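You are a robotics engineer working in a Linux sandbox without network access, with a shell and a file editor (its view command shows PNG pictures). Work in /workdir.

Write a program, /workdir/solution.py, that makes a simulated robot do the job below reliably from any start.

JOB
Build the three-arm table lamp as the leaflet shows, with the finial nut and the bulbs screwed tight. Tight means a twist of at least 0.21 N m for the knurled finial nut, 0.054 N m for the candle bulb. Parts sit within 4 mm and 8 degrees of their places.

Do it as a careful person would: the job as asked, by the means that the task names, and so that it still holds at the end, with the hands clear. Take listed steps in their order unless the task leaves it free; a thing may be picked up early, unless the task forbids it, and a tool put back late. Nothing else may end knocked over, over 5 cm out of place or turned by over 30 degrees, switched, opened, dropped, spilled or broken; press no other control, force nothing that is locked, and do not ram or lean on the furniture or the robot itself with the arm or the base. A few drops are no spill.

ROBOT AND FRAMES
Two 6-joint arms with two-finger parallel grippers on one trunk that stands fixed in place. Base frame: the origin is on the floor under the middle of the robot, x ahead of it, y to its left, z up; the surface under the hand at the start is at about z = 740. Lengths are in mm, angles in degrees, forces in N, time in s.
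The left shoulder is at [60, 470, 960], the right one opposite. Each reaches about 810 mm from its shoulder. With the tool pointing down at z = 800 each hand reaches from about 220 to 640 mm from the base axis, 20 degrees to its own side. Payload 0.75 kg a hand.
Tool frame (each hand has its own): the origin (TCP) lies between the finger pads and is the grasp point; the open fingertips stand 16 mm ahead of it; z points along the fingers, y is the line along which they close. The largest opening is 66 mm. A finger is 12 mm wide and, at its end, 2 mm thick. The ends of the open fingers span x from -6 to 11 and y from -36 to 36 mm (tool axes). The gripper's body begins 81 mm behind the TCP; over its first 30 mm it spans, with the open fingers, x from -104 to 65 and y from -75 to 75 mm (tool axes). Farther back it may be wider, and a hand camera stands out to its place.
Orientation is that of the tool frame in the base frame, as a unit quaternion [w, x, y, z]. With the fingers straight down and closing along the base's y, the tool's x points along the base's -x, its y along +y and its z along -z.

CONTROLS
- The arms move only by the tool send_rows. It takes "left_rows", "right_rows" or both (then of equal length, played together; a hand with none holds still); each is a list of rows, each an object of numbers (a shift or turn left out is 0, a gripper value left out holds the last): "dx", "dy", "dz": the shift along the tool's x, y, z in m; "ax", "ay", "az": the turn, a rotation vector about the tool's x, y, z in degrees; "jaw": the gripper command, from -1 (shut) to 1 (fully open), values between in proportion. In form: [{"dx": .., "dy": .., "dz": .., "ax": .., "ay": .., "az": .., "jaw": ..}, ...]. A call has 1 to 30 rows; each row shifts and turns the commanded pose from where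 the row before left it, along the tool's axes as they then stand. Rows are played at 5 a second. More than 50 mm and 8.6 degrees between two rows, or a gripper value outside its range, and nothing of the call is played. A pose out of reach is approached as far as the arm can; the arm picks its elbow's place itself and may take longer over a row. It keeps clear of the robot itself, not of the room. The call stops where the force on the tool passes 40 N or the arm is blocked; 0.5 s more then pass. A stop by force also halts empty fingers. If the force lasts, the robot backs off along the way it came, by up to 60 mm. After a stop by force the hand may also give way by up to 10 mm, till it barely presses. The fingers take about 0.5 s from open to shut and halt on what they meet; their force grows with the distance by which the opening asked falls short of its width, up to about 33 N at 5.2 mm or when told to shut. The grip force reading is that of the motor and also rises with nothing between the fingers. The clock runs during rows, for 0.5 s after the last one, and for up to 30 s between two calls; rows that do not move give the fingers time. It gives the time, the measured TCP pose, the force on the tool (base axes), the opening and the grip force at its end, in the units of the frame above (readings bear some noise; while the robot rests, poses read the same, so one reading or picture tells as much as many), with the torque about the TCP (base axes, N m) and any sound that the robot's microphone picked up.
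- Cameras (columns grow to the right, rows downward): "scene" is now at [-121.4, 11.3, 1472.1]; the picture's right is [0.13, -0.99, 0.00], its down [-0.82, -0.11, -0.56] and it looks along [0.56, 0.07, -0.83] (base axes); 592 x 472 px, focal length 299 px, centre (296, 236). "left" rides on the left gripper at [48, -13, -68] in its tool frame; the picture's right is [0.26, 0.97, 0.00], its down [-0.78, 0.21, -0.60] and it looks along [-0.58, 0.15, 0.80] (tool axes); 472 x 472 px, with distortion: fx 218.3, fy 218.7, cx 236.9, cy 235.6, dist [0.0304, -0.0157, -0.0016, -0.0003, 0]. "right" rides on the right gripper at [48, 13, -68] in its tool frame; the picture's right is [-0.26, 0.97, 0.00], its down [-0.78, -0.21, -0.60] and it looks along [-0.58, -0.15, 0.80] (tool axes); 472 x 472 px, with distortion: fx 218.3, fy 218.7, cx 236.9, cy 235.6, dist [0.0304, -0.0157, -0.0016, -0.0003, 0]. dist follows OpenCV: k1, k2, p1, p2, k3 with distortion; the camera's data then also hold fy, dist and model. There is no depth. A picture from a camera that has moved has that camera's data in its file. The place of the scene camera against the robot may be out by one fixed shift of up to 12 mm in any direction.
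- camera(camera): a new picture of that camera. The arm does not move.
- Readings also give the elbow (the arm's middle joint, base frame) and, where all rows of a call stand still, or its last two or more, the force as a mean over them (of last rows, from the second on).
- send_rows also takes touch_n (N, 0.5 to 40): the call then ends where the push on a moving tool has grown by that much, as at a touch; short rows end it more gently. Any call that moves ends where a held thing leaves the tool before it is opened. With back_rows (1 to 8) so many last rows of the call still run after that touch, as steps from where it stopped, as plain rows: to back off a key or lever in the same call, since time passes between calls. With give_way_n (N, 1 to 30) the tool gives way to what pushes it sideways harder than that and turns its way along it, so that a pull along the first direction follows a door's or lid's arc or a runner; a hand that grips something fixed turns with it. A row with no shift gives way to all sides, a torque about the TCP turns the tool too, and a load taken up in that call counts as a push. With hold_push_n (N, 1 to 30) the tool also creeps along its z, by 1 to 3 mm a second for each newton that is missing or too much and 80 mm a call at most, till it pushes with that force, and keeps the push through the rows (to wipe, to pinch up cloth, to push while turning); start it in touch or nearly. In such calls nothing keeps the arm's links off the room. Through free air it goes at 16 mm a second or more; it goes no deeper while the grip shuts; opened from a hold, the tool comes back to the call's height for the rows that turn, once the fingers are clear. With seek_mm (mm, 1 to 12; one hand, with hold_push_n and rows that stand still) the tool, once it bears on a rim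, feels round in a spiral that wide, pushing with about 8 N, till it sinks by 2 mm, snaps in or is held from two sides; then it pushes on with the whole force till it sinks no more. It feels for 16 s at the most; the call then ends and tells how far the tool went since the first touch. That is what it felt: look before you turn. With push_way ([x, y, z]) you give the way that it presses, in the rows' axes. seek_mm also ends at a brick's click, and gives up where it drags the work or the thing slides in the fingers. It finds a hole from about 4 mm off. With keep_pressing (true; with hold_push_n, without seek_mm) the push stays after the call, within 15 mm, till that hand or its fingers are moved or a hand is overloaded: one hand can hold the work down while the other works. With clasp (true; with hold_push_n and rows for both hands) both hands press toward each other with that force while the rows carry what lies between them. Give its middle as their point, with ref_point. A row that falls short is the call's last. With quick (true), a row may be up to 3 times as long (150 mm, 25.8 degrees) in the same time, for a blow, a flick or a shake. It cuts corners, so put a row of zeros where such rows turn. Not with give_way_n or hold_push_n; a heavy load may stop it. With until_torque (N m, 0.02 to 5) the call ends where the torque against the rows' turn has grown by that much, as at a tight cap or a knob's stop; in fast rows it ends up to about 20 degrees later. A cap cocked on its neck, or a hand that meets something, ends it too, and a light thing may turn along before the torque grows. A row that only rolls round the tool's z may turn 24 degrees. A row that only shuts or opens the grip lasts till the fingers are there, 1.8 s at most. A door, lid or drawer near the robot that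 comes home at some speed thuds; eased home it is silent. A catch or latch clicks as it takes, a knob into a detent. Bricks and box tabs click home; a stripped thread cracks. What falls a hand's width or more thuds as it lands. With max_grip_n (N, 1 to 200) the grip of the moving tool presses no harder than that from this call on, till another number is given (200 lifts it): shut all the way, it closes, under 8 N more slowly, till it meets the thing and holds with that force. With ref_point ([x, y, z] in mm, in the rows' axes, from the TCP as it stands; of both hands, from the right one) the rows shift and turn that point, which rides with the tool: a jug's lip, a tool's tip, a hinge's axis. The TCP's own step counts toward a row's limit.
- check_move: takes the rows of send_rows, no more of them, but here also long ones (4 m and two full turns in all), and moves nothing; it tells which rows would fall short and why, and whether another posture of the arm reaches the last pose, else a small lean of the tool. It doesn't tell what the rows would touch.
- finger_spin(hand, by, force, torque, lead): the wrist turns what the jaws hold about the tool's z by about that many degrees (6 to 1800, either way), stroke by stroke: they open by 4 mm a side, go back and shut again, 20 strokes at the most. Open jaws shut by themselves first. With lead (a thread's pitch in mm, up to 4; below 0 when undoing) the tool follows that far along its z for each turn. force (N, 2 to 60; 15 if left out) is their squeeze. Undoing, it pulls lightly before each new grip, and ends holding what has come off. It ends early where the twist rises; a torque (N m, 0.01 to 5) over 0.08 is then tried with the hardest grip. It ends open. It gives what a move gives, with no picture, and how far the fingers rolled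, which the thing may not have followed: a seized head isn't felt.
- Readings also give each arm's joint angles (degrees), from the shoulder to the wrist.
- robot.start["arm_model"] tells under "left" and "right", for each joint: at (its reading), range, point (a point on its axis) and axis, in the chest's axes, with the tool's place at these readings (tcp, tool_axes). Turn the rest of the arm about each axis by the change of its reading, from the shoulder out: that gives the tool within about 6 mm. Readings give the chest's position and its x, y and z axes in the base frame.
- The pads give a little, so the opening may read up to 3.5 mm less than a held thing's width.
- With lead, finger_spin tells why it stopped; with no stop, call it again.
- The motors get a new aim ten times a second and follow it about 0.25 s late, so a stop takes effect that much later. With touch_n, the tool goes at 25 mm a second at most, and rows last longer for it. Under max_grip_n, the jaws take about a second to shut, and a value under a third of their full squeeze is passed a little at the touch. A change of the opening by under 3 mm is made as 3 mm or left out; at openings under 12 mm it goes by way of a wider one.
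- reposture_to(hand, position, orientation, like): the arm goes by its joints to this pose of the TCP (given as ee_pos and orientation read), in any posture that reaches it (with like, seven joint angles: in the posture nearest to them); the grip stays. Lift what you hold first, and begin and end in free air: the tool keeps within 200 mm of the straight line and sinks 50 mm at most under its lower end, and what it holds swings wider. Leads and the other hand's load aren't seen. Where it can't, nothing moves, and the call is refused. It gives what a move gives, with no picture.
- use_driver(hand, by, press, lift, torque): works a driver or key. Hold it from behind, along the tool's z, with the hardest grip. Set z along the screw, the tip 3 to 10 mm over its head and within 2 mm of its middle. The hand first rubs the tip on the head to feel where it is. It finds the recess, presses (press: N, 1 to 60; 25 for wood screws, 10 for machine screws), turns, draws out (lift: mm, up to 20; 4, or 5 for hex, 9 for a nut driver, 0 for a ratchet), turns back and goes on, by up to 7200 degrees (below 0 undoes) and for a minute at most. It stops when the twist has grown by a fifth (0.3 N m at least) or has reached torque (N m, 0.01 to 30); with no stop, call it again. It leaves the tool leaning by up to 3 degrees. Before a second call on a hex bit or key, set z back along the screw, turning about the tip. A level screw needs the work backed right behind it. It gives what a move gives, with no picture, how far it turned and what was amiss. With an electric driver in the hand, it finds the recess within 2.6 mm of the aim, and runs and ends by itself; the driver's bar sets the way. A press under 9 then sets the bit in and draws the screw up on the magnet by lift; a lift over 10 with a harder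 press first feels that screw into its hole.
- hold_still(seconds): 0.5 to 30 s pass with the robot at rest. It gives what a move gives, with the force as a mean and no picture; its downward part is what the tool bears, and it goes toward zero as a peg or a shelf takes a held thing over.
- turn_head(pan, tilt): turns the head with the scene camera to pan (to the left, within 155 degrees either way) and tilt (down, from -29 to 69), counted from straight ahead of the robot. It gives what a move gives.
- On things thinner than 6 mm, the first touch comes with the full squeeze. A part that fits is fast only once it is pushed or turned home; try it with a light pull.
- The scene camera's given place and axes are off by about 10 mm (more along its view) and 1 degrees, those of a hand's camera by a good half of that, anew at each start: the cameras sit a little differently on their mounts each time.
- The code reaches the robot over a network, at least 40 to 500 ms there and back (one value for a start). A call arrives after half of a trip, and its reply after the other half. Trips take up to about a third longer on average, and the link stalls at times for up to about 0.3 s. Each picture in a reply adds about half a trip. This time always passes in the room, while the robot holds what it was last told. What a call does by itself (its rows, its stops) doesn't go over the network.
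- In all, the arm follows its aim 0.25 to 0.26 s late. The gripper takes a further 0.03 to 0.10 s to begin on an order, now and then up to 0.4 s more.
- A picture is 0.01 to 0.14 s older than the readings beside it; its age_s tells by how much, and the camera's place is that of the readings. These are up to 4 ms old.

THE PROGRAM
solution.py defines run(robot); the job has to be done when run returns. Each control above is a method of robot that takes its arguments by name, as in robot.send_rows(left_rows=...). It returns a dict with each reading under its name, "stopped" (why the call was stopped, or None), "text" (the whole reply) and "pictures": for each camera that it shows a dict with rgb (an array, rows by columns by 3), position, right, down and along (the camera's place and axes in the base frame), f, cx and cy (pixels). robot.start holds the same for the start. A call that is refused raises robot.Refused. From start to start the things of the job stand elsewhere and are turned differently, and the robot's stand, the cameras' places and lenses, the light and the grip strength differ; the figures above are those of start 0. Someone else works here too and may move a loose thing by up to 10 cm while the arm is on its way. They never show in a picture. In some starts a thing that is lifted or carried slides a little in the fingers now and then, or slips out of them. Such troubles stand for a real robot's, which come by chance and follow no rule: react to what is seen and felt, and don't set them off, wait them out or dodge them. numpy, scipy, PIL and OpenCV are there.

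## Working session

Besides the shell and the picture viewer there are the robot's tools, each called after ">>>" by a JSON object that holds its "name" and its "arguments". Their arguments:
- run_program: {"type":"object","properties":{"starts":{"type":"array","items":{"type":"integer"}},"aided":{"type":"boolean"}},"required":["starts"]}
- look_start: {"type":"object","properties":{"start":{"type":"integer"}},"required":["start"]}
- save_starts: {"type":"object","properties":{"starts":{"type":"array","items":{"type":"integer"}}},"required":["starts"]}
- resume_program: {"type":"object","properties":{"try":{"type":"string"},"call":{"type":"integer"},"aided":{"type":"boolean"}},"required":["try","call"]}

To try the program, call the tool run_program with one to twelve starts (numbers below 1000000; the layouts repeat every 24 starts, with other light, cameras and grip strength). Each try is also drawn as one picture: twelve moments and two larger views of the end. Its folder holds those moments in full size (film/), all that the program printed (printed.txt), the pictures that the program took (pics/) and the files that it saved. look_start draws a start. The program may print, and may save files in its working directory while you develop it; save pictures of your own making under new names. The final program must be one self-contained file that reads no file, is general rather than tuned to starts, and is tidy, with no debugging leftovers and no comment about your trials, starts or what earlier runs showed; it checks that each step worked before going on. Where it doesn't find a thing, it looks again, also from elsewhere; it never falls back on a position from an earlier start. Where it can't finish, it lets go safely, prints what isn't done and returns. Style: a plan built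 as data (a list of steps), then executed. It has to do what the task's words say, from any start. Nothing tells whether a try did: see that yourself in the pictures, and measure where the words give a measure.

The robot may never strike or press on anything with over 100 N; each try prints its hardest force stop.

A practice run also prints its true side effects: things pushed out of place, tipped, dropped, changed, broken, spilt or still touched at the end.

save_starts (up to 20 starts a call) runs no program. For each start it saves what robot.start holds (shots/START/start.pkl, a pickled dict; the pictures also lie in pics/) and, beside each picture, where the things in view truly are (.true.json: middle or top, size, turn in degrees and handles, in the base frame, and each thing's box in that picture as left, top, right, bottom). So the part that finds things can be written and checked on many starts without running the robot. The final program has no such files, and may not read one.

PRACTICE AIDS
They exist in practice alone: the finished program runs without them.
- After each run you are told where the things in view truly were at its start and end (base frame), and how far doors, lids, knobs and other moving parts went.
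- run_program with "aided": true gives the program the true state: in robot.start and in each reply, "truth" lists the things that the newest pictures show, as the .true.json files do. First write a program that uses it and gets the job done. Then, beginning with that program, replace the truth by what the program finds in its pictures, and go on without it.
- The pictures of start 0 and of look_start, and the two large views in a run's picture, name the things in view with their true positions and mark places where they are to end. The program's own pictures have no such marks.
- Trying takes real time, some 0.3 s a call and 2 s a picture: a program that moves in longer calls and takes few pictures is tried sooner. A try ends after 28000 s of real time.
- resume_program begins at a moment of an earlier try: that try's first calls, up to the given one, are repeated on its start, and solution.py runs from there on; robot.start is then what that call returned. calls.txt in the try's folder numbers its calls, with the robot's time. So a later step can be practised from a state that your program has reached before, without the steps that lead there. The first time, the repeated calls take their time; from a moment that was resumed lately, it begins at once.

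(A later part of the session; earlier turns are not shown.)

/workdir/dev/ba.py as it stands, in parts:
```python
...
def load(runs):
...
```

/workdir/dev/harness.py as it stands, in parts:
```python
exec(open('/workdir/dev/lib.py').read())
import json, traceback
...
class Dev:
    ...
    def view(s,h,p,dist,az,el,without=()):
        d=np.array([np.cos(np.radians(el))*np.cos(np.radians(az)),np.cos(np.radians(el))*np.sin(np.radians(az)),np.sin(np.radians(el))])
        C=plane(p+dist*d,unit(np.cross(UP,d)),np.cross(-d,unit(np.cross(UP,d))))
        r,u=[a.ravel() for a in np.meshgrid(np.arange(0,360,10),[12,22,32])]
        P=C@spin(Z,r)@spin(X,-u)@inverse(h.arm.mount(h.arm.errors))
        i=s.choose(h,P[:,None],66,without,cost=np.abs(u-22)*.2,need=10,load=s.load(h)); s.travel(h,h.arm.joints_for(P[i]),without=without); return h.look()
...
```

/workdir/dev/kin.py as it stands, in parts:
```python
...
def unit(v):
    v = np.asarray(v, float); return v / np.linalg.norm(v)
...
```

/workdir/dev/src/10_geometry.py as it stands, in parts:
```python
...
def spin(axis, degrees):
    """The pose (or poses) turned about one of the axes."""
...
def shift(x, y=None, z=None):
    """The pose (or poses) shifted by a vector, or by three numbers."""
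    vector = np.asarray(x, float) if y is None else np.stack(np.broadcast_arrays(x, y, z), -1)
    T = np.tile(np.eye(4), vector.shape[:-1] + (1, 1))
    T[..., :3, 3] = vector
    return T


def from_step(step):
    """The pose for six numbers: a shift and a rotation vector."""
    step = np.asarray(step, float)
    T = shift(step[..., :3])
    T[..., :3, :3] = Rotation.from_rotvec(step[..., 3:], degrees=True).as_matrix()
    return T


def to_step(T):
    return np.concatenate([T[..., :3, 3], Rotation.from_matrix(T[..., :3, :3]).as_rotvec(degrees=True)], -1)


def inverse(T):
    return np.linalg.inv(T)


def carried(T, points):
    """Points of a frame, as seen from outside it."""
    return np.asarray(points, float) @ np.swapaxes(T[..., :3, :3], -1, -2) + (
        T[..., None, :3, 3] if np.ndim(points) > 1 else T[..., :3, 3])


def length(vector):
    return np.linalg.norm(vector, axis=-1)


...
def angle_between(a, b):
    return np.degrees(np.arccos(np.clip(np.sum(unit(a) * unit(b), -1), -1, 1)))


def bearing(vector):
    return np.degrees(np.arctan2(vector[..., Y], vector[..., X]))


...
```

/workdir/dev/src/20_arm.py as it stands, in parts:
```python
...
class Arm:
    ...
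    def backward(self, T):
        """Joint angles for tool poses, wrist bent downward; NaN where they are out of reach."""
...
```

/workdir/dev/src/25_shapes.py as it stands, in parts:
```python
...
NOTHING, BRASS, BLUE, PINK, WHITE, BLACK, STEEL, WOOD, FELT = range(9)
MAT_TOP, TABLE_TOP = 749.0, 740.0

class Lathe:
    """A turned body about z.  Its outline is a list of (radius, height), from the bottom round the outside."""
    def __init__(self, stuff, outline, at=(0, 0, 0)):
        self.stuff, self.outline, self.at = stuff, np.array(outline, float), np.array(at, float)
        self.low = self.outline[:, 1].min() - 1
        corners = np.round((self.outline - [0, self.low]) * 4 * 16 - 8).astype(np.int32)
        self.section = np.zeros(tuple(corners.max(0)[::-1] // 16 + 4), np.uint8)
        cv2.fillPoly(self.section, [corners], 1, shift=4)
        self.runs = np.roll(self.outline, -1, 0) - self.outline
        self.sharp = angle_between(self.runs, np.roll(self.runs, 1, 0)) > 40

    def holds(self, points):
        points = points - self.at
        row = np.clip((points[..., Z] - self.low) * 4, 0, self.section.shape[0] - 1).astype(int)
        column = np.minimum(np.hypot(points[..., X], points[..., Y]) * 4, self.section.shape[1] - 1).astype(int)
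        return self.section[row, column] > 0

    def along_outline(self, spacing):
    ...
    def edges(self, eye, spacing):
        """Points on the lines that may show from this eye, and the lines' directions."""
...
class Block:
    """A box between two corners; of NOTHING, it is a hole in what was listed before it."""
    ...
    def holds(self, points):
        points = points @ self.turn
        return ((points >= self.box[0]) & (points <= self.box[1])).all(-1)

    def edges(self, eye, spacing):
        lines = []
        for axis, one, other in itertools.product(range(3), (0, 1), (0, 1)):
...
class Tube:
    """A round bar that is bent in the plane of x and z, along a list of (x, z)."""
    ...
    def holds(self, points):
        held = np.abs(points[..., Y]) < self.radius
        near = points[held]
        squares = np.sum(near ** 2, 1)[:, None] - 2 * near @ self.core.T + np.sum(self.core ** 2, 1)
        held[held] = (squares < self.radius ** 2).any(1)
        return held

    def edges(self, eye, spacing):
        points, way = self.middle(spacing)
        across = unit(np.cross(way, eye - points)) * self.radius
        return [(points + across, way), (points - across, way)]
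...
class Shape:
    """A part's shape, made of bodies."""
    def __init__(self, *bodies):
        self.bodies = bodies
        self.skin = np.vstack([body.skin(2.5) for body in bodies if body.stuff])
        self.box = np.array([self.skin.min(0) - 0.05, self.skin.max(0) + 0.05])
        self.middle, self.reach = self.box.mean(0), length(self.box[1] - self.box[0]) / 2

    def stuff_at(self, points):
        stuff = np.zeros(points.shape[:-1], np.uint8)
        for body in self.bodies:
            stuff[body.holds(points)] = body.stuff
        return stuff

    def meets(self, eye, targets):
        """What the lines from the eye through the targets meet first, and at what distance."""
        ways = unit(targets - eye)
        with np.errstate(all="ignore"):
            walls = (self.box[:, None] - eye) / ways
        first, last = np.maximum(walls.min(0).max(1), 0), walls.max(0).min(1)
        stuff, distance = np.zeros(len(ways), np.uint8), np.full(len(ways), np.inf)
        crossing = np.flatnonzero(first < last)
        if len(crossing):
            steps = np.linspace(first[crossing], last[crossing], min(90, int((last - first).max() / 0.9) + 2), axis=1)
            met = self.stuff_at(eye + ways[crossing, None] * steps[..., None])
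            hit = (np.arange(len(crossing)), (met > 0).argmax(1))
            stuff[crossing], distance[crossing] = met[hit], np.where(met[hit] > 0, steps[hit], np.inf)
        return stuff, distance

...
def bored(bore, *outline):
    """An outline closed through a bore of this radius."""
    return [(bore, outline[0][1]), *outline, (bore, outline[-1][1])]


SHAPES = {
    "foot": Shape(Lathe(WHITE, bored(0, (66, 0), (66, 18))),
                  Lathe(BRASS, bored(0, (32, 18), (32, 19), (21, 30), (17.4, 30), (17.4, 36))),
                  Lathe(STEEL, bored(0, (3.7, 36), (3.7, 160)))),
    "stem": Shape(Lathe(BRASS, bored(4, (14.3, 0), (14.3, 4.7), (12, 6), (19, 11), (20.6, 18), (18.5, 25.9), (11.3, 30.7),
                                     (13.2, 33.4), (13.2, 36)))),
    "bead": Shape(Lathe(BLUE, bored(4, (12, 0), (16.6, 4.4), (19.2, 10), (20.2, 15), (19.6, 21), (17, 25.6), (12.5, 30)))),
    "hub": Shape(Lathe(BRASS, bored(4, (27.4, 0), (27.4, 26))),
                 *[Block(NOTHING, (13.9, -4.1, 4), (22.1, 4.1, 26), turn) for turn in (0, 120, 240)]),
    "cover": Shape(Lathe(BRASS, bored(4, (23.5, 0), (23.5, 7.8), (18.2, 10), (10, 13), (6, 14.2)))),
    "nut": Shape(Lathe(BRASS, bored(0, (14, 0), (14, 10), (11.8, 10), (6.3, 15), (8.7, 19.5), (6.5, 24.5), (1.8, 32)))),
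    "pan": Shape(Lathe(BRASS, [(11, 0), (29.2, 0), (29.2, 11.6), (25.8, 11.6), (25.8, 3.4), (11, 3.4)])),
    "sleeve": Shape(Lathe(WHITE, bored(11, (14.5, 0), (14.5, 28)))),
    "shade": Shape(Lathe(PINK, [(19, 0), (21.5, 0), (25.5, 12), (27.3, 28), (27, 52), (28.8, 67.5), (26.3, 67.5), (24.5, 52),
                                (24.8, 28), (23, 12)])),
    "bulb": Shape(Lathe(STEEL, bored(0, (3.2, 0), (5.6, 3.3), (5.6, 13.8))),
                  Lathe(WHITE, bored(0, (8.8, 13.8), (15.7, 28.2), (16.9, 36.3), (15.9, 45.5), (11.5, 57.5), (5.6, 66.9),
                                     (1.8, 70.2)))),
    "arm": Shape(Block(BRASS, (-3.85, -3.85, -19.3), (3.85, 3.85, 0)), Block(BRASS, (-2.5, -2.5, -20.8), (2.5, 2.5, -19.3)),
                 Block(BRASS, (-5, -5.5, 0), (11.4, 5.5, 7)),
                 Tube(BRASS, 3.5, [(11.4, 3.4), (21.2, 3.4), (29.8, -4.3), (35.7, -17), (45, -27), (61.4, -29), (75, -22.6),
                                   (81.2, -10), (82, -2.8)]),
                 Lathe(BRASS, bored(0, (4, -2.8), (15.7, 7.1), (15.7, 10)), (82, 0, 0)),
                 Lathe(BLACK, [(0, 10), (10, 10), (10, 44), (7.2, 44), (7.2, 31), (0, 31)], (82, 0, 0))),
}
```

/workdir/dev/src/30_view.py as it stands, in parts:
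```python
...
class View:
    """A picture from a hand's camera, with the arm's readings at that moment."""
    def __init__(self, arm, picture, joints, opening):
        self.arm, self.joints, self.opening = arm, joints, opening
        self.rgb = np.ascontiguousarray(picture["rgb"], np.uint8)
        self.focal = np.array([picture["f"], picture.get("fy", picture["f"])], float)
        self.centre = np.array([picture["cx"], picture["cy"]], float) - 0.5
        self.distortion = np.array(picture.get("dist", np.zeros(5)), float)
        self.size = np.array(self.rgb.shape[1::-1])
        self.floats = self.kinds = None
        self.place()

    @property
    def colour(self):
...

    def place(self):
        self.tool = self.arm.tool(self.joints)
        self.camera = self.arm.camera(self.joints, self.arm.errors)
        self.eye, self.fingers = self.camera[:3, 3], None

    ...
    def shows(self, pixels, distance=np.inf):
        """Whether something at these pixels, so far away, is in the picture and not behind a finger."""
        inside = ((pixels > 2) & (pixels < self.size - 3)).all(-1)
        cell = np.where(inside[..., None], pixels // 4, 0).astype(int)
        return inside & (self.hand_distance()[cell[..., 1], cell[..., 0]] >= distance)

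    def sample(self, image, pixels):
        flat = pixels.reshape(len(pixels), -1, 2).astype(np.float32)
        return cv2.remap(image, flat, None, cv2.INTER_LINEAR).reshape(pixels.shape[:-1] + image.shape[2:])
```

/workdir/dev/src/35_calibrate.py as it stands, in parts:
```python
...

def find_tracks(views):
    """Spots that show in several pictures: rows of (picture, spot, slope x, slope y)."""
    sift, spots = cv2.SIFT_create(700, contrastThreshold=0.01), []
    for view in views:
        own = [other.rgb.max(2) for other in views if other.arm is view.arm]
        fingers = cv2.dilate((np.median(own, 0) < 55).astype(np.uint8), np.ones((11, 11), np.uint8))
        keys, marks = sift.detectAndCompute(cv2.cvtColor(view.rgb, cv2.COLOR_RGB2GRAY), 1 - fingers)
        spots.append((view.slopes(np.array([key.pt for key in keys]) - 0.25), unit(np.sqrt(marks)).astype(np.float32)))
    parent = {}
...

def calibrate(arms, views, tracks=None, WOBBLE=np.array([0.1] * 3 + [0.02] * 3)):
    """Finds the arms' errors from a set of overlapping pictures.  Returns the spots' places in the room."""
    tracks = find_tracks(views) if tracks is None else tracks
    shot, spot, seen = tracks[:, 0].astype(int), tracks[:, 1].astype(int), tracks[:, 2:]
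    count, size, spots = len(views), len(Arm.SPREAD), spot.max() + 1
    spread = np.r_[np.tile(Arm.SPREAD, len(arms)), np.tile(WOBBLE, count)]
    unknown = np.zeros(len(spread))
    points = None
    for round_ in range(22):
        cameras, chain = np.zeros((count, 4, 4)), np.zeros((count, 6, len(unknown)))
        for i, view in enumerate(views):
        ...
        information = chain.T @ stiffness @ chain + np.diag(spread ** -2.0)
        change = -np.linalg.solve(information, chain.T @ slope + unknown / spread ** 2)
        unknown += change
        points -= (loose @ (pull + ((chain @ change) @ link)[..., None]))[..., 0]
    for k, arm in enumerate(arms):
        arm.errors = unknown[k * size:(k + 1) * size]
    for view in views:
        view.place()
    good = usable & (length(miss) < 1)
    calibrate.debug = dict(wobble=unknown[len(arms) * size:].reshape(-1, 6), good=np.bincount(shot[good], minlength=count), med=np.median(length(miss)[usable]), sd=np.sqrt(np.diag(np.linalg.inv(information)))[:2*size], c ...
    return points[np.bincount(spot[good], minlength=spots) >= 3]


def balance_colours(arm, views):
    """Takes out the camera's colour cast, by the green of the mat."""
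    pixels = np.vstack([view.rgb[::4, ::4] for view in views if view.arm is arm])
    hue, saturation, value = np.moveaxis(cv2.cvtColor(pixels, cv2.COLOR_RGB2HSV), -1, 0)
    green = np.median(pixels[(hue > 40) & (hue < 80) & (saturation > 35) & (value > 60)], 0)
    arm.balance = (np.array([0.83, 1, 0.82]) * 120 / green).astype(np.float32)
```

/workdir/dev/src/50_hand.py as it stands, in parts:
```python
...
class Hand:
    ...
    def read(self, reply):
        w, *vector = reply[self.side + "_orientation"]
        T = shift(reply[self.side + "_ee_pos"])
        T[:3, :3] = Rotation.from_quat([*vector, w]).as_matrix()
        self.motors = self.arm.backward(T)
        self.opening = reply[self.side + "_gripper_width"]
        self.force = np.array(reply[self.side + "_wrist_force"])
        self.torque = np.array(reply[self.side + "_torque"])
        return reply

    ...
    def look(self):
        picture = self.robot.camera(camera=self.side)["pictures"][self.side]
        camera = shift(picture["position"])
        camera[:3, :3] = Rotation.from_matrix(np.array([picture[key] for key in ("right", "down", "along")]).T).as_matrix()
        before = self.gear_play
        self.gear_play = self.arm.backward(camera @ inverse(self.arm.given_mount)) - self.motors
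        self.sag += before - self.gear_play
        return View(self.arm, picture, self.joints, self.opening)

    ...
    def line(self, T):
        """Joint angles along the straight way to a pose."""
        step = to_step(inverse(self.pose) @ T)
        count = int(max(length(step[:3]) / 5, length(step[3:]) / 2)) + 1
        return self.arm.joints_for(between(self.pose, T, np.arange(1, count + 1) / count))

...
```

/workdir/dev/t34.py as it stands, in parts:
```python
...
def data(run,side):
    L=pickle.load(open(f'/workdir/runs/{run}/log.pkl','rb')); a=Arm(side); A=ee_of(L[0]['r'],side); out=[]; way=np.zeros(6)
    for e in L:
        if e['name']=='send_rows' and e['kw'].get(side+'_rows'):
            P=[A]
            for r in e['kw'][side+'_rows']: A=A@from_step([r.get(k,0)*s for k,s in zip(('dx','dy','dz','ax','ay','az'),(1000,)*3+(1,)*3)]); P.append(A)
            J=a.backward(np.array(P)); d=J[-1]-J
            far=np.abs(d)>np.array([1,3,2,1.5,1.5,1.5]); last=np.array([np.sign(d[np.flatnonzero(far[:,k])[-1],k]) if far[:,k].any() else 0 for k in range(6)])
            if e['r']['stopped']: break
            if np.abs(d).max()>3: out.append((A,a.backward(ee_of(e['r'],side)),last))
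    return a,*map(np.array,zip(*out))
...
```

```bash
cd /workdir/dev; cp -r src src_old; mkdir -p old; mv t[0-9]*.py ba.py baext.py base0.py base1.py fit1.py kin.py mont.py sel.py old/; 
python - <<'E'
import re
s=open('src/30_view.py').read()
a=s.index('        self.floats = self.kinds = None'); b=s.index('    def place(self):')
s=s[:a]+'        self.place()\n\n'+s[b:]
a=s.index('    def sample(self, image, pixels):')
s=s[:a].rstrip('\n')+'''

    def colours(self, pixels):
        """Red, green and blue at a table of pixels."""
        return cv2.remap(self.rgb, pixels.astype(np.float32), None, cv2.INTER_LINEAR) * self.arm.balance


def ramp(value, zero, one):
    return np.clip((value - zero) / (one - zero), 0, 1)


def stuff_map(rgb):
    """For each colour in a table, how well it fits each kind of stuff."""
    hue, saturation, value = np.moveaxis(cv2.cvtColor(rgb / np.float32(255), cv2.COLOR_RGB2HSV), -1, 0)
    red = (hue + 180) % 360 - 180
    yellow = ramp(hue, 28, 36) * ramp(hue, 80, 66)
    fits = np.zeros((9,) + hue.shape, np.float32)
    fits[FELT] = ramp(hue, 75, 95) * ramp(hue, 170, 158) * ramp(saturation, 0.07, 0.13)
    fits[BRASS] = yellow * np.maximum(ramp(saturation + (hue - 42) * 0.022, 0.56, 0.7), ramp(value, 0.85, 0.95))
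    fits[BLUE] = ramp(hue, 186, 194) * ramp(hue, 240, 225) * ramp(saturation, 0.15, 0.3)
    fits[PINK] = ramp(red, -50, -35) * ramp(red, 22, 12) * ramp(saturation, 0.08, 0.16) * ramp(value, 0.08, 0.15)
    fits[WHITE] = ramp(saturation, 0.42, 0.3) * ramp(value, 0.15, 0.28) * np.prod(1 - fits[[FELT, PINK, BLUE]], 0)
    fits[BLACK] = ramp(value, 0.33, 0.2) * ramp(saturation * value, 0.07, 0.04)
    fits[STEEL] = ramp(saturation, 0.45, 0.3) * (1 - 0.7 * fits[FELT])
    fits[WOOD] = ramp(hue, 20, 26) * ramp(hue, 48, 42) * ramp(saturation, 0.25, 0.35) * ramp(saturation, 0.85, 0.72)
    return fits
'''
open('src/30_view.py','w').write(s)

s=open('src/35_calibrate.py').read()
s=s.replace('''def calibrate(arms, views, tracks=None, WOBBLE=np.array([0.1] * 3 + [0.02] * 3)):''','''WOBBLE = np.array([0.1, 0.1, 0.1, 0.02, 0.02, 0.02])     # how far a single picture's pose may be off besides


def calibrate(arms, views):''').replace('find_tracks(views) if tracks is None else tracks','find_tracks(views)')
s=re.sub(r'    calibrate.debug.*\n','',s)
s=s.replace('''    good = usable & (length(miss) < 1)
    return points[np.bincount(spot[good], minlength=spots) >= 3]''','''    return points[np.bincount(spot[usable & (length(miss) < 1)], minlength=spots) >= 3]''')
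s=s.rstrip('\n')+'''


def levelling(points, heights, tolerances):
    """The motion that brings most of the points to their heights; each tolerance leaves out more of the rest."""
    middle = points.mean(0)
    terms, plane = np.c_[np.ones(len(points)), (points - middle)[:, :2]], np.zeros(3)
    for tolerance in tolerances:
        weighted = terms.T / (1 + ((heights - points[:, Z] - terms @ plane) / tolerance) ** 2) ** 2
        plane = np.linalg.solve(weighted @ terms + np.diag([0, 1e3, 1e3]), weighted @ (heights - points[:, Z]))
    return shift(middle) @ from_step([0, 0, plane[0], *np.degrees([plane[2], -plane[1]]), 0]) @ shift(-middle)
'''
open('src/35_calibrate.py','w').write(s)
E
cat > src/40_fit.py <<'E'


# ------------------------------------------------------------------ measuring parts in pictures

@dataclass
class Lines:
    """Points on the lines of some parts that should show in one view."""
    view: View
    points: np.ndarray
    normals: np.ndarray     # across the lines, in the picture
    stuff: np.ndarray       # before and beyond each line


def hidden(eye, points, shape, pose):
    """Which of the points a shape hides from the eye."""
    ways, to_middle = points - eye, carried(pose, shape.middle) - eye
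    behind = length(np.cross(unit(ways), to_middle)) < shape.reach
    if behind.any():
        back = inverse(pose)
        behind[behind] = shape.meets(carried(back, eye), carried(back, points[behind]))[1] < length(ways[behind]) - 1
    return behind


def sight(view, placed, others):
    """The lines that a view should show of the placed shapes, which the others may hide."""
    found = []
    for shape, pose in placed:
        eye = carried(inverse(pose), view.eye)
        points, across, stuff = shape.edges(eye, max(2.5 * length(eye - shape.middle) / view.focal[0], 2.5))
        found.append((carried(pose, points), across @ pose[:3, :3].T, stuff, np.full(len(points), len(found))))
    points, across, stuff, owner = map(np.concatenate, zip(*found))
    pixels = view.pixels(points)
    along = unit(view.pixels(points + 0.5 * np.cross(across, unit(points - view.eye))) - pixels)
    normals = along[:, ::-1] * [1, -1]
    normals *= np.sign(np.sum(normals * (view.pixels(points + 0.5 * across) - pixels), 1))[:, None]
    shown = view.shows(pixels, length(points - view.eye))
    for k, (shape, pose) in enumerate([*placed, *others]):
        at_risk = shown & (owner != k)
        shown[at_risk] = ~hidden(view.eye, points[at_risk], shape, pose)
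    return Lines(view, points[shown], normals[shown], stuff[shown])


def find_edges(lines, pixels, reach):
    """Searches across each line: the offsets of the edges met, in pixels, and how well each fits the line."""
    offsets = np.arange(-reach - 2.0, reach + 2.1, 0.5)
    across = pixels[:, None] + offsets[:, None] * lines.normals[:, None]
    along = lines.normals[:, None, ::-1] * [1, -1]
    strips = [lines.view.colours(across + side * along) for side in (-1, 0, 1)]
    middle = sum(strips) / 3
    rise = length(middle[:, 5:-3] - middle[:, 3:-5])
    sideways = length(strips[2] - strips[0])[:, 4:-4] / 2
    before, at, after = rise[:, :-2], rise[:, 1:-1], rise[:, 2:]
    peak = (at > before) & (at >= after)
    places = offsets[5:-5] + 0.25 * np.where(peak, (after - before) / np.maximum(2 * at - before - after, 1e-6), 0)
    worth = peak * ramp(at, 2, 9) * ramp(sideways[:, 1:-1] / (at + 1e-6), 0.9, 0.45) * (0.75 + 0.25 * ramp(at, 9, 40))
    fits = stuff_map(middle)
    for side, (own, far) in enumerate([(slice(2, -8), slice(8, -2)), (slice(8, -2), slice(2, -8))]):
        stuff, outline = lines.stuff[:, side], (lines.stuff[:, 1 - side] == NOTHING)[:, None]
        match = fits[stuff, np.arange(len(pixels))]
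        worth *= np.where(stuff[:, None] == NOTHING, 1, np.where(
            outline, (0.3 + 0.7 * match[:, own]) * (1 - 0.5 * match[:, far]), 0.7 + 0.3 * match[:, own]))
    return places, worth


@dataclass
class Fit:
    motion: np.ndarray      # from where the parts were thought to be to where they are seen
    support: float          # the share of their lines that were met by fitting edges
    count: int              # how many points on their lines were in sight


def fit(parts, views, axes, spread, others=(), reaches=(5, 2.5, 1.2)):
    """Moves parts as one till their lines lie on edges in the pictures.

    They may be off by `spread` along and about the `axes`.  `reaches` tells how far, in pixels, each round searches.
    """
    spread, step, back = np.maximum(spread, 1e-3), np.zeros(6), inverse(axes)
    others, sighted = [(part.shape, part.pose) for part in others], None
    for reach in reaches:
        nudged = axes @ from_step(step + 0.05 * np.vstack([np.zeros(6), np.eye(6)])) @ back
        if sighted is None or length(to_step(back @ inverse(sighted) @ nudged[0] @ axes)) > 2.5:
            sighted = nudged[0]
            seen = [sight(view, [(part.shape, sighted @ part.pose) for part in parts], others) for view in views]
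            seen = [lines for lines in seen if len(lines.points) > 3]
        if not seen:
            return Fit(np.eye(4), 0.0, 0)
        found = []
        for lines in seen:
            pixels = lines.view.pixels(carried(nudged @ inverse(sighted), lines.points))
            found.append((np.sum((pixels[1:] - pixels[0]) * lines.normals, -1).T / 0.05,
                          *find_edges(lines, pixels[0], reach + 1.5), lines.stuff))
        slopes, places, worth, stuff = map(np.vstack, zip(*found))
        change = np.zeros(6)
        for width in np.geomspace(reach, max(0.45, reach / 3.5), 6):
            miss = places - (slopes @ change)[:, None]
            pull = worth * np.exp(-0.5 * (miss / width) ** 2)
            pull /= (pull.sum(1, keepdims=True) + 0.25) * (2 * width) ** 2
            information = slopes.T @ (slopes * pull.sum(1, keepdims=True)) + np.diag(spread ** -2.0)
            change += np.linalg.solve(information, slopes.T @ (pull * miss).sum(1) - (step + change) / spread ** 2)
        step += change
    met = (worth * np.exp(-0.5 * ((places - (slopes @ change)[:, None]) / 0.8) ** 2)).max(1)
    return Fit(axes @ from_step(step) @ back, np.average(met, weights=np.where(stuff.min(1) == NOTHING, 1, 0.4)), len(met))
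E
sed -n '/^NAMES/,/^def align_truth/p' lib.py; python - <<'E'
import json,glob
for n in range(24):
    T=json.load(open(glob.glob(f'/workdir/shots/{n}/pics/*scene*.true.json')[0]))['things']
    print(n,[(t['name'].split()[-1],[int(c) for c in t['centre']],t['tilt']) for t in T if t['name'] in('lamp foot','tulip shade') or t['tilt']>3])
E
```

```text
NAMES={'lamp foot':'foot','brass stem':'stem','china bead':'bead','lamp hub':'hub','hub cover':'cover','lamp arm':'arm','drip pan':'pan','candle sleeve':'sleeve','tulip shade':'shade'}
def things_of(t): return t['things'] if isinstance(t,dict) else t
def near_views(V,p,n): return sorted([v for v in V if v.shows(v.pixels(p))],key=lambda v:length(v.eye-p))[:n]
def align_truth(arms,V,truth,reaches=(9,5,2.5,1.2)):
0 [('foot', [513, -50, 829], 0), ('shade', [408, 246, 783], 0), ('shade', [380, 382, 774], 0)]
1 [('foot', [460, -110, 829], 0), ('shade', [334, 212, 783], 0), ('shade', [334, 322, 774], 0)]
2 [('foot', [470, -99, 829], 0), ('shade', [387, 230, 783], 0), ('shade', [464, 364, 774], 0)]
3 [('foot', [534, -45, 829], 0), ('shade', [367, 292, 783], 0), ('shade', [487, 392, 767], 89)]
4 [('foot', [463, -100, 829], 0), ('shade', [343, 224, 783], 0), ('shade', [428, 346, 774], 0)]
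5 [('foot', [513, -50, 829], 0), ('shade', [363, 295, 783], 0), ('shade', [564, 387, 767], 89)]
6 [('foot', [510, -60, 829], 0), ('shade', [386, 262, 783], 0), ('shade', [575, 344, 774], 0)]
7 [('foot', [463, 0, 829], 0), ('shade', [501, 429, 767], 89), ('shade', [398, 448, 774], 0)]
8 [('foot', [513, 0, 829], 0), ('shade', [396, 416, 774], 0), ('shade', [424, 321, 783], 0)]
9 [('foot', [413, 100, 829], 0), ('shade', [300, 480, 779], 14), ('shade', [412, 522, 774], 0)]
10 [('foot', [513, 50, 829], 0), ('shade', [358, 380, 783], 0), ('shade', [671, 313, 783], 0)]
11 [('foot', [523, -2, 829], 0), ('shade', [433, 464, 774], 0), ('shade', [503, 436, 767], 89)]
12 [('foot', [423, -97, 829], 0), ('shade', [307, 252, 783], 0), ('shade', [444, 230, 783], 0)]
13 [('foot', [461, -8, 829], 0), ('shade', [309, 433, 767], 89), ('shade', [423, 419, 774], 0)]
14 [('foot', [493, -90, 829], 0), ('shade', [367, 375, 774], 0), ('shade', [556, 336, 778], 12)]
15 [('foot', [513, 50, 829], 0), ('shade', [375, 467, 774], 0), ('shade', [423, 365, 783], 0)]
16 [('foot', [513, 0, 829], 0), ('shade', [341, 401, 774], 0), ('shade', [448, 420, 774], 0)]
17 [('foot', [528, 41, 829], 0), ('shade', [407, 365, 783], 0), ('shade', [366, 491, 774], 0)]
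18 [('foot', [456, 43, 829], 0), ('shade', [324, 365, 783], 0), ('shade', [363, 462, 774], 0)]
19 [('foot', [462, -79, 829], 0), ('shade', [339, 293, 779], 14), ('shade', [469, 255, 783], 0)]
20 [('foot', [494, 76, 829], 0), ('shade', [393, 424, 783], 0), ('shade', [500, 489, 774], 0)]
21 [('foot', [563, -50, 829], 0), ('shade', [473, 294, 783], 0), ('shade', [459, 394, 774], 0)]
22 [('foot', [471, -55, 829], 0), ('shade', [361, 406, 774], 0), ('shade', [641, 209, 783], 0)]
23 [('foot', [483, -103, 829], 0), ('shade', [587, 236, 783], 0), ('shade', [674, 231, 783], 0)]
```

```bash
cd /workdir/dev; python - <<'E'
s=open('src/25_shapes.py').read()
a=s.index('SHAPES = {')
s=s[:a]+'''SHAPES = {
    "foot": Shape(Lathe(WHITE, bored(0, (66, 0), (66, 18))),
                  Lathe(BRASS, bored(0, (32, 18), (32, 19), (21, 30), (17.4, 30), (17.4, 36))),
                  Lathe(STEEL, bored(0, (3.7, 36), (3.7, 160)))),
    "stem": Shape(Lathe(BRASS, bored(4, (14.3, 0), (14.3, 4.7), (12, 6), (19, 11), (20.6, 18), (18.5, 25.9),
                                     (11.3, 30.7), (13.2, 33.4), (13.2, 36)))),
    "bead": Shape(Lathe(BLUE, bored(4, (12, 0), (16.6, 4.4), (19.2, 10), (20.2, 15), (19.6, 21), (17, 25.6),
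                                    (12.5, 30)))),
    "hub": Shape(Lathe(BRASS, bored(4, (27.4, 0), (27.4, 26))),
                 *[Block(NOTHING, (13.9, -4.1, 4), (22.1, 4.1, 26), turn) for turn in (0, 120, 240)]),
    "arm": Shape(Block(BRASS, (-3.85, -3.85, -19.3), (3.85, 3.85, 0)), Block(BRASS, (-5, -5.5, 0), (11.4, 5.5, 7)),
                 Block(BRASS, (-2.5, -2.5, -20.8), (2.5, 2.5, -19.3)),
                 Tube(BRASS, 3.5, [(11.4, 3.4), (21.2, 3.4), (29.8, -4.3), (35.7, -17), (45, -27), (61.4, -29),
                                   (75, -22.6), (81.2, -10), (82, -2.8)]),
                 Lathe(BRASS, bored(0, (4, -2.8), (15.7, 7.1), (15.7, 10)), (82, 0, 0)),
                 Lathe(BLACK, [(0, 10), (10, 10), (10, 44), (7.2, 44), (7.2, 31), (0, 31)], (82, 0, 0))),
    "cover": Shape(Lathe(BRASS, bored(4, (23.5, 0), (23.5, 7.8), (18.2, 10), (10, 13), (6, 14.2)))),
    "nut": Shape(Lathe(BRASS, bored(0, (14, 0), (14, 10), (11.8, 10), (6.3, 15), (8.7, 19.5), (6.5, 24.5), (1.8, 32)))),
    "pan": Shape(Lathe(BRASS, [(11, 0), (25.8, 0), (29.2, 2), (29.2, 11.6), (25.8, 11.6), (25.8, 3.4), (11, 3.4)])),
    "sleeve": Shape(Lathe(WHITE, bored(11, (14.5, 0), (14.5, 28)))),
    "bulb": Shape(Lathe(STEEL, bored(0, (3.2, 0), (5.6, 3.3), (5.6, 13.8))),
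                  Lathe(WHITE, bored(0, (8.8, 13.8), (15.7, 28.2), (16.9, 36.3), (15.9, 45.5), (11.5, 57.5),
                                     (5.6, 66.9), (1.8, 70.2)))),
    "shade": Shape(Lathe(PINK, [(19, 0), (21.5, 0), (25.5, 12), (27.3, 28), (27, 52), (28.8, 67.5), (26.3, 67.5),
                                (24.5, 52), (24.8, 28), (23, 12)])),
}

# How many of each there are, and the tilts at which they can come to rest.
COUNTS = dict(foot=1, stem=1, bead=1, hub=1, arm=3, cover=1, nut=1, pan=3, sleeve=3, bulb=3, shade=3)
RESTS = dict(foot=[0], stem=[0, 70, 115, 180], bead=[0, 90], hub=[0, 90, 180], arm=[0], cover=[0, 180], nut=[0, 115],
             pan=[0, 180], sleeve=[0, 90], bulb=[0, 72, 100], shade=[0, 88, 180])
RACK_TOP = 795.3


@dataclass(eq=False)
class Part:
    kind: str
    seat: np.ndarray        # its pose on its host
    host: object = None     # the part it is mounted on, the hand that holds it, or None if it lies loose

    @property
    def shape(self):
        return SHAPES[self.kind]

    @property
    def pose(self):
        return self.seat if self.host is None else self.host.pose @ self.seat

    @property
    def middle(self):
        return carried(self.pose, self.shape.middle)

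    @property
    def skin(self):
        return carried(self.pose, self.shape.skin)

    def put(self, pose, host):
        self.seat, self.host = pose if host is None else inverse(host.pose) @ pose, host

    def move(self, motion):
        self.put(motion @ self.pose, self.host)

    def overlaps(self, other):
        """Whether the two could not both be there."""
        if length(self.middle - other.middle) > self.shape.reach + other.shape.reach:
            return False
        return any(np.mean(b.shape.wraps(carried(inverse(b.pose), a.skin[::5]))) > 0.15
                   for a, b in ((self, other), (other, self)))
'''
s=s.replace('''        self.middle, self.reach = self.box.mean(0), length(self.box[1] - self.box[0]) / 2
''','''        self.middle, self.reach = self.box.mean(0), length(self.box[1] - self.box[0]) / 2
        self.stuff = max(bodies, key=lambda body: len(body.skin(4))).stuff
''')
s=s.replace('''    def meets(self, eye, targets):''','''    def wraps(self, points):
        """Whether the points lie in the shape or in one of its hollows."""
        return np.any([body.wraps(points) for body in self.bodies if body.stuff], 0)

    def meets(self, eye, targets):''')
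s=s.replace('''    def holds(self, points):
        points = points - self.at
        row = np.clip((points[..., Z] - self.low) * 4, 0, self.section.shape[0] - 1).astype(int)
        column = np.minimum(np.hypot(points[..., X], points[..., Y]) * 4, self.section.shape[1] - 1).astype(int)
        return self.section[row, column] > 0
''','''    def cell(self, points):
        points = points - self.at
        return (np.clip((points[..., Z] - self.low) * 4, 0, self.section.shape[0] - 1).astype(int),
                np.minimum(np.hypot(points[..., X], points[..., Y]) * 4, self.section.shape[1] - 1).astype(int))

    def holds(self, points):
        return self.section[self.cell(points)] > 0

    def wraps(self, points):
        return self.filled[self.cell(points)] > 0
''').replace('''        self.runs = np.roll''','''        self.filled = np.maximum.accumulate(self.section[:, ::-1], 1)[:, ::-1]
        self.runs = np.roll''')
s=s.replace('''        return ((points >= self.box[0]) & (points <= self.box[1])).all(-1)
''','''        return ((points >= self.box[0]) & (points <= self.box[1])).all(-1)

    wraps = holds
''').replace('''        return held

''','''        return held

    wraps = holds

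''')
open('src/25_shapes.py','w').write(s)
E
cat > src/42_find.py <<'E'


# ------------------------------------------------------------------ finding things

def looks(views, points):
    """How much each place of a table of points looks like each stuff, over the pictures that show it."""
    total, weights = np.zeros((9,) + points.shape[:-1], np.float32), np.full(points.shape[:-1], 0.05, np.float32)
    for view in views:
        pixels = view.pixels(points)
        weight = view.shows(pixels) * np.minimum(300 / length(points - view.eye), 2).astype(np.float32) ** 3
        rows = np.flatnonzero(weight.any(1))
        if len(rows):
            total[:, rows] += weight[rows] * stuff_map(view.colours(pixels[rows]))
            weights += weight
    return total / weights


def grid_over(low, high, step, height=0.0):
    x, y = np.meshgrid(*[np.arange(low[k], high[k], step) for k in (X, Y)], indexing="ij")
    return np.stack([x, y, np.full(x.shape, height)], -1)


class Mat:
    """The felt board that lies on the table."""

    BORDER = 8.0

    def __init__(self, views):
        grid = grid_over(*WORK_SPACE, 4, MAT_TOP)
        patches, _ = ndimage.label(ndimage.binary_opening(looks(views, grid)[FELT] > 0.45))
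        felt = grid[patches == np.bincount(patches[patches > 0]).argmax()]
        middle, size, turn = cv2.minAreaRect(felt[:, :2].astype(np.float32))
        self.frame, self.half = inverse(shift(*middle, 0) @ spin(Z, turn)), np.array(size) / 2 + 2 + self.BORDER

    def depth(self, points):
        """How far inside its edge the points lie."""
        return (self.half - np.abs(points @ self.frame[:2, :3].T + self.frame[:2, 3])).min(-1)

    def floor(self, points):
        return np.where(self.depth(points) > 0, MAT_TOP, TABLE_TOP)


class Volume:
    """The colours of the space over a patch of the table."""

    STEP, LAYERS = 5.0, 20

    def __init__(self, views, mat, low, high):
        self.views, self.ground = views, grid_over(low, high, self.STEP)
        self.ground[..., Z] = mat.floor(self.ground)
        self.heights = (np.arange(self.LAYERS) + 0.5) * self.STEP
        self.looks = np.stack([looks(views, self.ground + UP * height) for height in self.heights], 1)

    def likeness(self, shape, pose):
        """How well the shape, at this pose over each place of the ground, agrees with the colours."""
        size = int(shape.reach / self.STEP) + 3
        cells = grid_over([-size] * 2, [size + 1] * 2, 1) * self.STEP + UP * self.heights[:, None, None, None]
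        inside = shape.wraps(carried(inverse(pose), cells))
        round_it = ndimage.binary_dilation(inside, iterations=2) & ~inside
        stuff = shape.stuff_at(carried(inverse(pose), cells))
        stuff[inside & (stuff == NOTHING)] = shape.stuff
        total = np.zeros(self.ground.shape[:2], np.float32)
        for own in np.unique(stuff[inside]):
            kernel = (stuff == own) / inside.sum() - (own == shape.stuff) * round_it / round_it.sum()
            for layer in np.flatnonzero(kernel.any((1, 2))):
                total += cv2.filter2D(self.looks[own, layer], -1, kernel[layer].astype(np.float32))
        return total

    def guesses(self, kind, tilt, count):
        """The likeliest places of a part that rests at this tilt."""
        shape = SHAPES[kind]
        turns = [0] if tilt % 180 == 0 and kind != "arm" else np.arange(0, 360, 15)
        poses = spin(Z, turns) @ spin(Y, tilt) @ shift(-shape.middle)
        poses[:, Z, 3] -= carried(poses[0], shape.skin)[:, Z].min()
        if kind == "arm":
            poses[:, Z, 3] = RACK_TOP - MAT_TOP
        likeness = np.array([self.likeness(shape, pose) for pose in poses])
        best, turn = likeness.max(0), likeness.argmax(0)
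        peaks = np.argwhere((best == ndimage.maximum_filter(best, 7)) & (best > 0.12))
        return [(best[i, j], Part(kind, shift(self.ground[i, j]) @ poses[turn[i, j]]))
                for i, j in sorted(peaks, key=lambda peak: -best[tuple(peak)])[:count]]


def nearest_views(views, point, count):
    shown = [view for view in views if view.shows(view.pixels(point), length(point - view.eye))]
    return sorted(shown, key=lambda view: length(view.eye - point))[:count]


def settle_guess(part, views, others):
    """Fits a part whose place is roughly known; returns how well the pictures bear it out."""
    views = nearest_views(views, part.middle, 7)
    flat = part.kind in ("foot", "cover", "pan", "hub") and abs(part.pose[Z, Z]) > 0.9
    tilt = 0 if flat else 1 if part.kind == "arm" else 7
    found = fit([part], views, shift(part.middle), [5, 5, 2.5, tilt, tilt, 10], others, (5, 3, 2, 1.2))
    part.move(found.motion)
    return found.support * ramp(found.count, 10, 40)
E
cat > lib.py <<'E'
"""dev loader: executes the source modules into this namespace"""
import glob, os, json, pickle, sys, time
for _f in sorted(glob.glob('/workdir/dev/src/*.py')):
    exec(compile(open(_f).read(), _f, 'exec'), globals())
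np.set_printoptions(suppress=True, linewidth=200, precision=2)
from PIL import Image
def cam_of(P):
    T=shift(P['position']); u,_,v=np.linalg.svd(np.array([P['right'],P['down'],P['along']]).T); T[:3,:3]=u@v; return T
def load_views(run,upto=999):
    arms=[Arm('left'),Arm('right')]; V=[]; L=pickle.load(open(f'/workdir/runs/{run}/log.pkl','rb'))
    for i,e in enumerate(L[:upto]):
        if e['name']=='camera' and e['kw']['camera']!='scene':
            h=e['kw']['camera']; a=arms[h=='right']; P=e['r']['pictures'][h]
            v=View(a,P,a.backward(cam_of(P)@inverse(a.given_mount)),e['last'][h+'_gripper_width']); v.index=i; V.append(v)
    return arms,V
def montage(ims,out,cols=4,scale=1.0):
    ims=[cv2.resize(np.ascontiguousarray(i),None,fx=scale,fy=scale,interpolation=cv2.INTER_AREA if scale<1 else cv2.INTER_CUBIC) for i in ims]
    h=max(i.shape[0] for i in ims); w=max(i.shape[1] for i in ims); W=np.zeros((h*-(-len(ims)//cols),w*cols,3),np.uint8)
    for j,i in enumerate(ims): W[j//cols*h:j//cols*h+i.shape[0],j%cols*w:j%cols*w+i.shape[1]]=i if i.ndim==3 else i[...,None]
    Image.fromarray(W).save(out if out[0]=='/' else '/workdir/dev/'+out)
S7=[0,3,5,6,9,10,13,14,19,20,21,23]
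def calibrated(n):
    run=f'007_start{n}'; arms,V=load_views(run,38); E,P=pickle.load(open(f'/workdir/dev/cal_{run}.pkl','rb'))
    for a,e in zip(arms,E): a.errors=e
    for v in V: v.place()
    for a in arms: balance_colours(a,V)
    return arms,V,P
def truth_of(n): return json.load(open(glob.glob(f'/workdir/shots/{n%24}/pics/*scene*.true.json')[0]))['things']
NAMES={'lamp foot':'foot','brass stem':'stem','china bead':'bead','lamp hub':'hub','hub cover':'cover','lamp arm':'arm','drip pan':'pan','candle sleeve':'sleeve','tulip shade':'shade'}
def ortho(v,T,ur,vr,s=3,gamma=1):
    u,w=np.meshgrid(np.arange(ur[0],ur[1],1/s),np.arange(vr[1],vr[0],-1/s))
    px=v.pixels(carried(T,np.stack([u,w,0*u],-1).reshape(-1,3))).reshape(u.shape+(2,)).astype(np.float32)
    return cv2.remap(np.clip((v.rgb/255.)**gamma*255,0,255).astype(np.uint8),px,None,cv2.INTER_CUBIC)
def draw(v,parts,im,s=1,o=(0,0),col=(255,0,0),others=()):
    L=sight(v,[(p.shape,p.pose) for p in parts],[(p.shape,p.pose) for p in others])
    for p,n in zip(v.pixels(L.points),L.normals):
        q=(p-o+.5)*s-.5; t=n[::-1]*[1,-1]*1.2
        cv2.line(im,tuple(((q-t)*16).astype(int).tolist()),tuple(((q+t)*16).astype(int).tolist()),col,1,cv2.LINE_AA,4)
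    return im
def crop(v,parts,size=300,pad=1.25,others=(),gamma=.75,text=''):
    px=v.pixels(np.vstack([p.skin for p in parts])); px=px[(px>-500).all(1)]; px=np.clip(px,-20,492) if len(px) else np.zeros((1,2)); c=(px.min(0)+px.max(0))/2; r=max((px.max(0)-px.min(0)).max()/2*pad,12); s=size/(2*r); o=c-r
    im=cv2.warpAffine(np.clip((v.rgb/255)**gamma*255,0,255).astype(np.uint8),np.array([[s,0,(.5-o[0])*s-.5],[0,s,(.5-o[1])*s-.5]]),(size,size),flags=cv2.INTER_CUBIC)
    im=draw(v,parts,im,s,o,others=others); cv2.putText(im,text,(2,12),0,.42,(0,0,0),3); cv2.putText(im,text,(2,12),0,.42,(255,255,255),1); return im
def tilt_of(T): return float(angle_between(T[:3,2],UP))
E
sed -i 's/^MAT_TOP, TABLE_TOP = 749.0, 740.0/MAT_TOP, TABLE_TOP = 749.0, 740.0\nWORK_SPACE = (190, -600), (810, 660)/' src/25_shapes.py
cat > t1.py <<'E'
from lib import *
for n in map(int,sys.argv[1:]):
    t=time.time(); arms,V,P=calibrated(n)
    on=P[(abs(P[:,2]-740)<25)&(P[:,0]>200)]
    M=levelling(on,740,(8,4,2,1)); print(n,len(P),len(on),to_step(M),np.histogram(carried(M,on)[:,2],np.arange(734,756,2))[0])
    for a in arms: a.level=M
    for v in V: v.place()
    mat=Mat(V); print(inverse(mat.frame)[:3,3],mat.half,bearing(mat.frame[:3,0]),time.time()-t)
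    vol=Volume(V,mat,*WORK_SPACE); print(time.time()-t)
    T=truth_of(n); rows=[]
    for k in COUNTS:
        for tilt in RESTS[k]:
            for l,p in vol.guesses(k,tilt,COUNTS[k]+4):
                m=p.middle; s=settle_guess(p,V,[]); near=min(T,key=lambda t:length(np.array(t['centre'])-p.middle)); d=np.array(near['centre'])-p.middle
                rows.append((k,tilt,round(float(l),2),round(float(s),2),p.middle,round(tilt_of(p.pose)),NAMES[near['name']] if length(d)<25 else '-'))
    print(time.time()-t)
    for r in rows:
        if r[3]>.25 or r[0]==r[-1]: print(*r)
E
python t1.py 3
```

```text
3 365 36 [ 7.94  1.38 -7.79  0.1  -0.61  0.  ] [2 3 6 6 2 5 1 1 1 2]
[580. -42.   0.] [236. 360.] 0.0 0.7155334949493408
3.3619840145111084
17.96760368347168
foot 0 0.18 0.65 [536.36 -41.42 828.95] 0 foot
stem 0 0.38 0.26 [632.69  93.43 762.11] 11 -
stem 0 0.34 0.65 [ 405.98 -160.57  764.97] 1 stem
stem 0 0.28 0.26 [400.85 -34.44 762.56] 17 cover
stem 70 0.37 0.27 [ 406.36 -160.73  765.84] 79 stem
stem 115 0.37 0.29 [ 406.77 -159.93  765.35] 119 stem
stem 180 0.4 0.26 [632.03  93.98 762.67] 174 -
stem 180 0.34 0.58 [ 405.92 -160.54  764.43] 177 stem
bead 0 0.53 0.71 [398.12  45.27 762.57] 2 bead
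bead 90 0.48 0.6 [398.08  45.02 763.12] 85 bead
hub 0 0.35 0.39 [360.13 186.54 757.65] 0 pan
hub 0 0.34 0.44 [515.23 196.72 752.61] 0 pan
hub 0 0.33 0.44 [595.36 192.55 754.06] 0 pan
hub 90 0.29 0.18 [462.91 111.21 776.29] 95 hub
hub 180 0.35 0.45 [359.8  186.82 754.12] 180 pan
hub 180 0.34 0.49 [514.68 196.9  753.1 ] 180 pan
hub 180 0.33 0.49 [594.62 193.91 753.21] 180 pan
arm 0 0.5 0.5 [ 593.18 -254.3   802.2 ] 2 arm
arm 0 0.42 0.51 [ 498.16 -253.01  800.66] 1 arm
arm 0 0.4 0.49 [ 403.19 -251.79  798.66] 1 arm
arm 0 0.35 0.26 [ 575.67 -321.09  800.47] 2 -
arm 0 0.34 0.3 [ 626.95 -299.48  801.46] 2 -
arm 0 0.32 0.27 [ 371.6  -304.82  797.46] 1 -
cover 0 0.42 0.8 [396.91 -31.84 754.74] 0 cover
cover 180 0.35 0.72 [396.89 -31.86 748.48] 180 cover
nut 0 0.38 0.63 [628.12  93.14 768.09] 1 -
nut 0 0.32 0.27 [386.12 -30.59 764.54] 6 cover
pan 0 0.28 0.75 [514.89 196.52 755.29] 0 pan
pan 0 0.27 0.7 [358.89 186.57 752.25] 0 pan
pan 0 0.27 0.8 [594.85 193.43 756.13] 0 pan
pan 0 0.2 0.32 [449.47 110.05 762.64] 0 hub
pan 0 0.18 0.26 [544.3  -42.84 760.38] 0 -
pan 180 0.28 0.66 [514.94 196.39 755.79] 180 pan
pan 180 0.27 0.6 [358.86 186.57 753.61] 180 pan
pan 180 0.27 0.59 [594.79 193.3  753.23] 180 pan
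pan 180 0.2 0.3 [449.56 108.56 760.43] 180 hub
pan 180 0.18 0.26 [543.98 -43.28 759.02] 180 -
sleeve 0 0.31 0.81 [538.77 108.1  763.48] 2 sleeve
sleeve 90 0.34 0.29 [ 539.86 -392.64  762.25] 81 -
sleeve 90 0.34 0.34 [587.75 -38.93 762.43] 78 -
sleeve 90 0.34 0.26 [ 413.91 -335.93  762.58] 81 -
sleeve 90 0.32 0.46 [540.82 107.11 763.8 ] 90 sleeve
bulb 72 0.45 0.73 [ 540.69 -394.71  765.15] 100 -
bulb 72 0.42 0.5 [ 402.26 -339.51  762.43] 79 -
bulb 72 0.38 0.71 [ 311.78 -308.46  753.04] 71 -
bulb 72 0.34 0.35 [537.6  109.62 769.47] 54 sleeve
bulb 72 0.31 0.3 [633.24  36.84 767.87] 63 sleeve
bulb 100 0.45 0.52 [ 542.61 -399.68  764.53] 83 -
bulb 100 0.44 0.73 [ 407.54 -338.58  763.29] 101 -
bulb 100 0.39 0.52 [ 312.01 -313.8   754.9 ] 108 -
bulb 100 0.32 0.27 [486.48 -34.33 760.94] 92 -
shade 0 0.32 0.54 [597.59 305.65 784.28] 2 -
shade 0 0.29 0.19 [485.42 383.86 774.11] 4 shade
shade 0 0.27 0.53 [366.72 294.2  780.41] 1 shade
shade 0 0.22 0.15 [486.6  406.73 774.36] 3 shade
shade 88 0.31 0.17 [481.25 381.02 768.18] 87 shade
shade 88 0.23 0.2 [365.77 295.77 779.93] 82 shade
shade 180 0.3 0.16 [486.99 384.53 771.02] 172 shade
shade 180 0.23 0.13 [486.6  407.71 769.7 ] 176 shade
shade 180 0.2 0.27 [367.96 294.81 785.74] 169 shade
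```

```bash
cd /workdir/dev; cat > t2.py <<'E'
from lib import *
n=3; arms,V,P=calibrated(n); T=truth_of(n); ims=[]
for t in T:
    k=NAMES[t['name']]
    if k in('hub','shade','sleeve'):
        print(t)
        p=Part(k,shift(*t['centre'])@spin(Z,t['yaw'])@spin(Y,t['tilt'])@shift(-SHAPES[k].middle))
        s=settle_guess(p,V,[]); print(s,p.middle)
        ims+=[crop(v,[p],220,1.5,text=f'{k} {s:.2f}') for v in nearest_views(V,p.middle,7)]
montage(ims,'a.png',7)
E
python t2.py
```

```text
{'name': 'lamp hub', 'centre': [447.0, 107.0, 762.0], 'size': [56.0, 56.0, 26.0], 'yaw': -91.0, 'tilt': 0, 'foot_top_z': [749.0, 775.0], 'box': [276, 215, 293, 232]}
0.6403308049271429 [448.94 109.41 763.5 ]
{'name': 'candle sleeve', 'centre': [537.0, 105.0, 763.0], 'size': [29.0, 29.0, 28.0], 'yaw': -91.0, 'tilt': 0, 'foot_top_z': [749.0, 777.0], 'box': [284, 198, 292, 209]}
0.8237696315809031 [538.93 108.09 765.36]
{'name': 'tulip shade', 'centre': [367.0, 292.0, 783.0], 'size': [57.0, 54.0, 68.0], 'yaw': 155.0, 'tilt': 0, 'foot_top_z': [749.0, 817.0], 'box': [210, 223, 233, 249]}
0.5103966079720198 [367.74 293.94 784.06]
{'name': 'candle sleeve', 'centre': [631.0, 33.0, 763.0], 'size': [29.0, 29.0, 28.0], 'yaw': -91.0, 'tilt': 0, 'foot_top_z': [749.0, 777.0], 'box': [306, 180, 314, 191]}
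0.804485765317282 [632.73  37.12 766.1 ]
{'name': 'tulip shade', 'centre': [487.0, 392.0, 767.0], 'size': [57.0, 54.0, 68.0], 'yaw': -3.0, 'tilt': 89, 'foot_top_z': [728.0, 806.0], 'box': [190, 200, 216, 218]}
0.12234896743168498 [483.78 386.53 771.31]
{'name': 'candle sleeve', 'centre': [537.0, -151.0, 763.0], 'size': [29.0, 29.0, 28.0], 'yaw': -148.0, 'tilt': 0, 'foot_top_z': [749.0, 777.0], 'box': [358, 202, 367, 213]}
0.7662536028468449 [ 540.76 -147.29  765.5 ]
```

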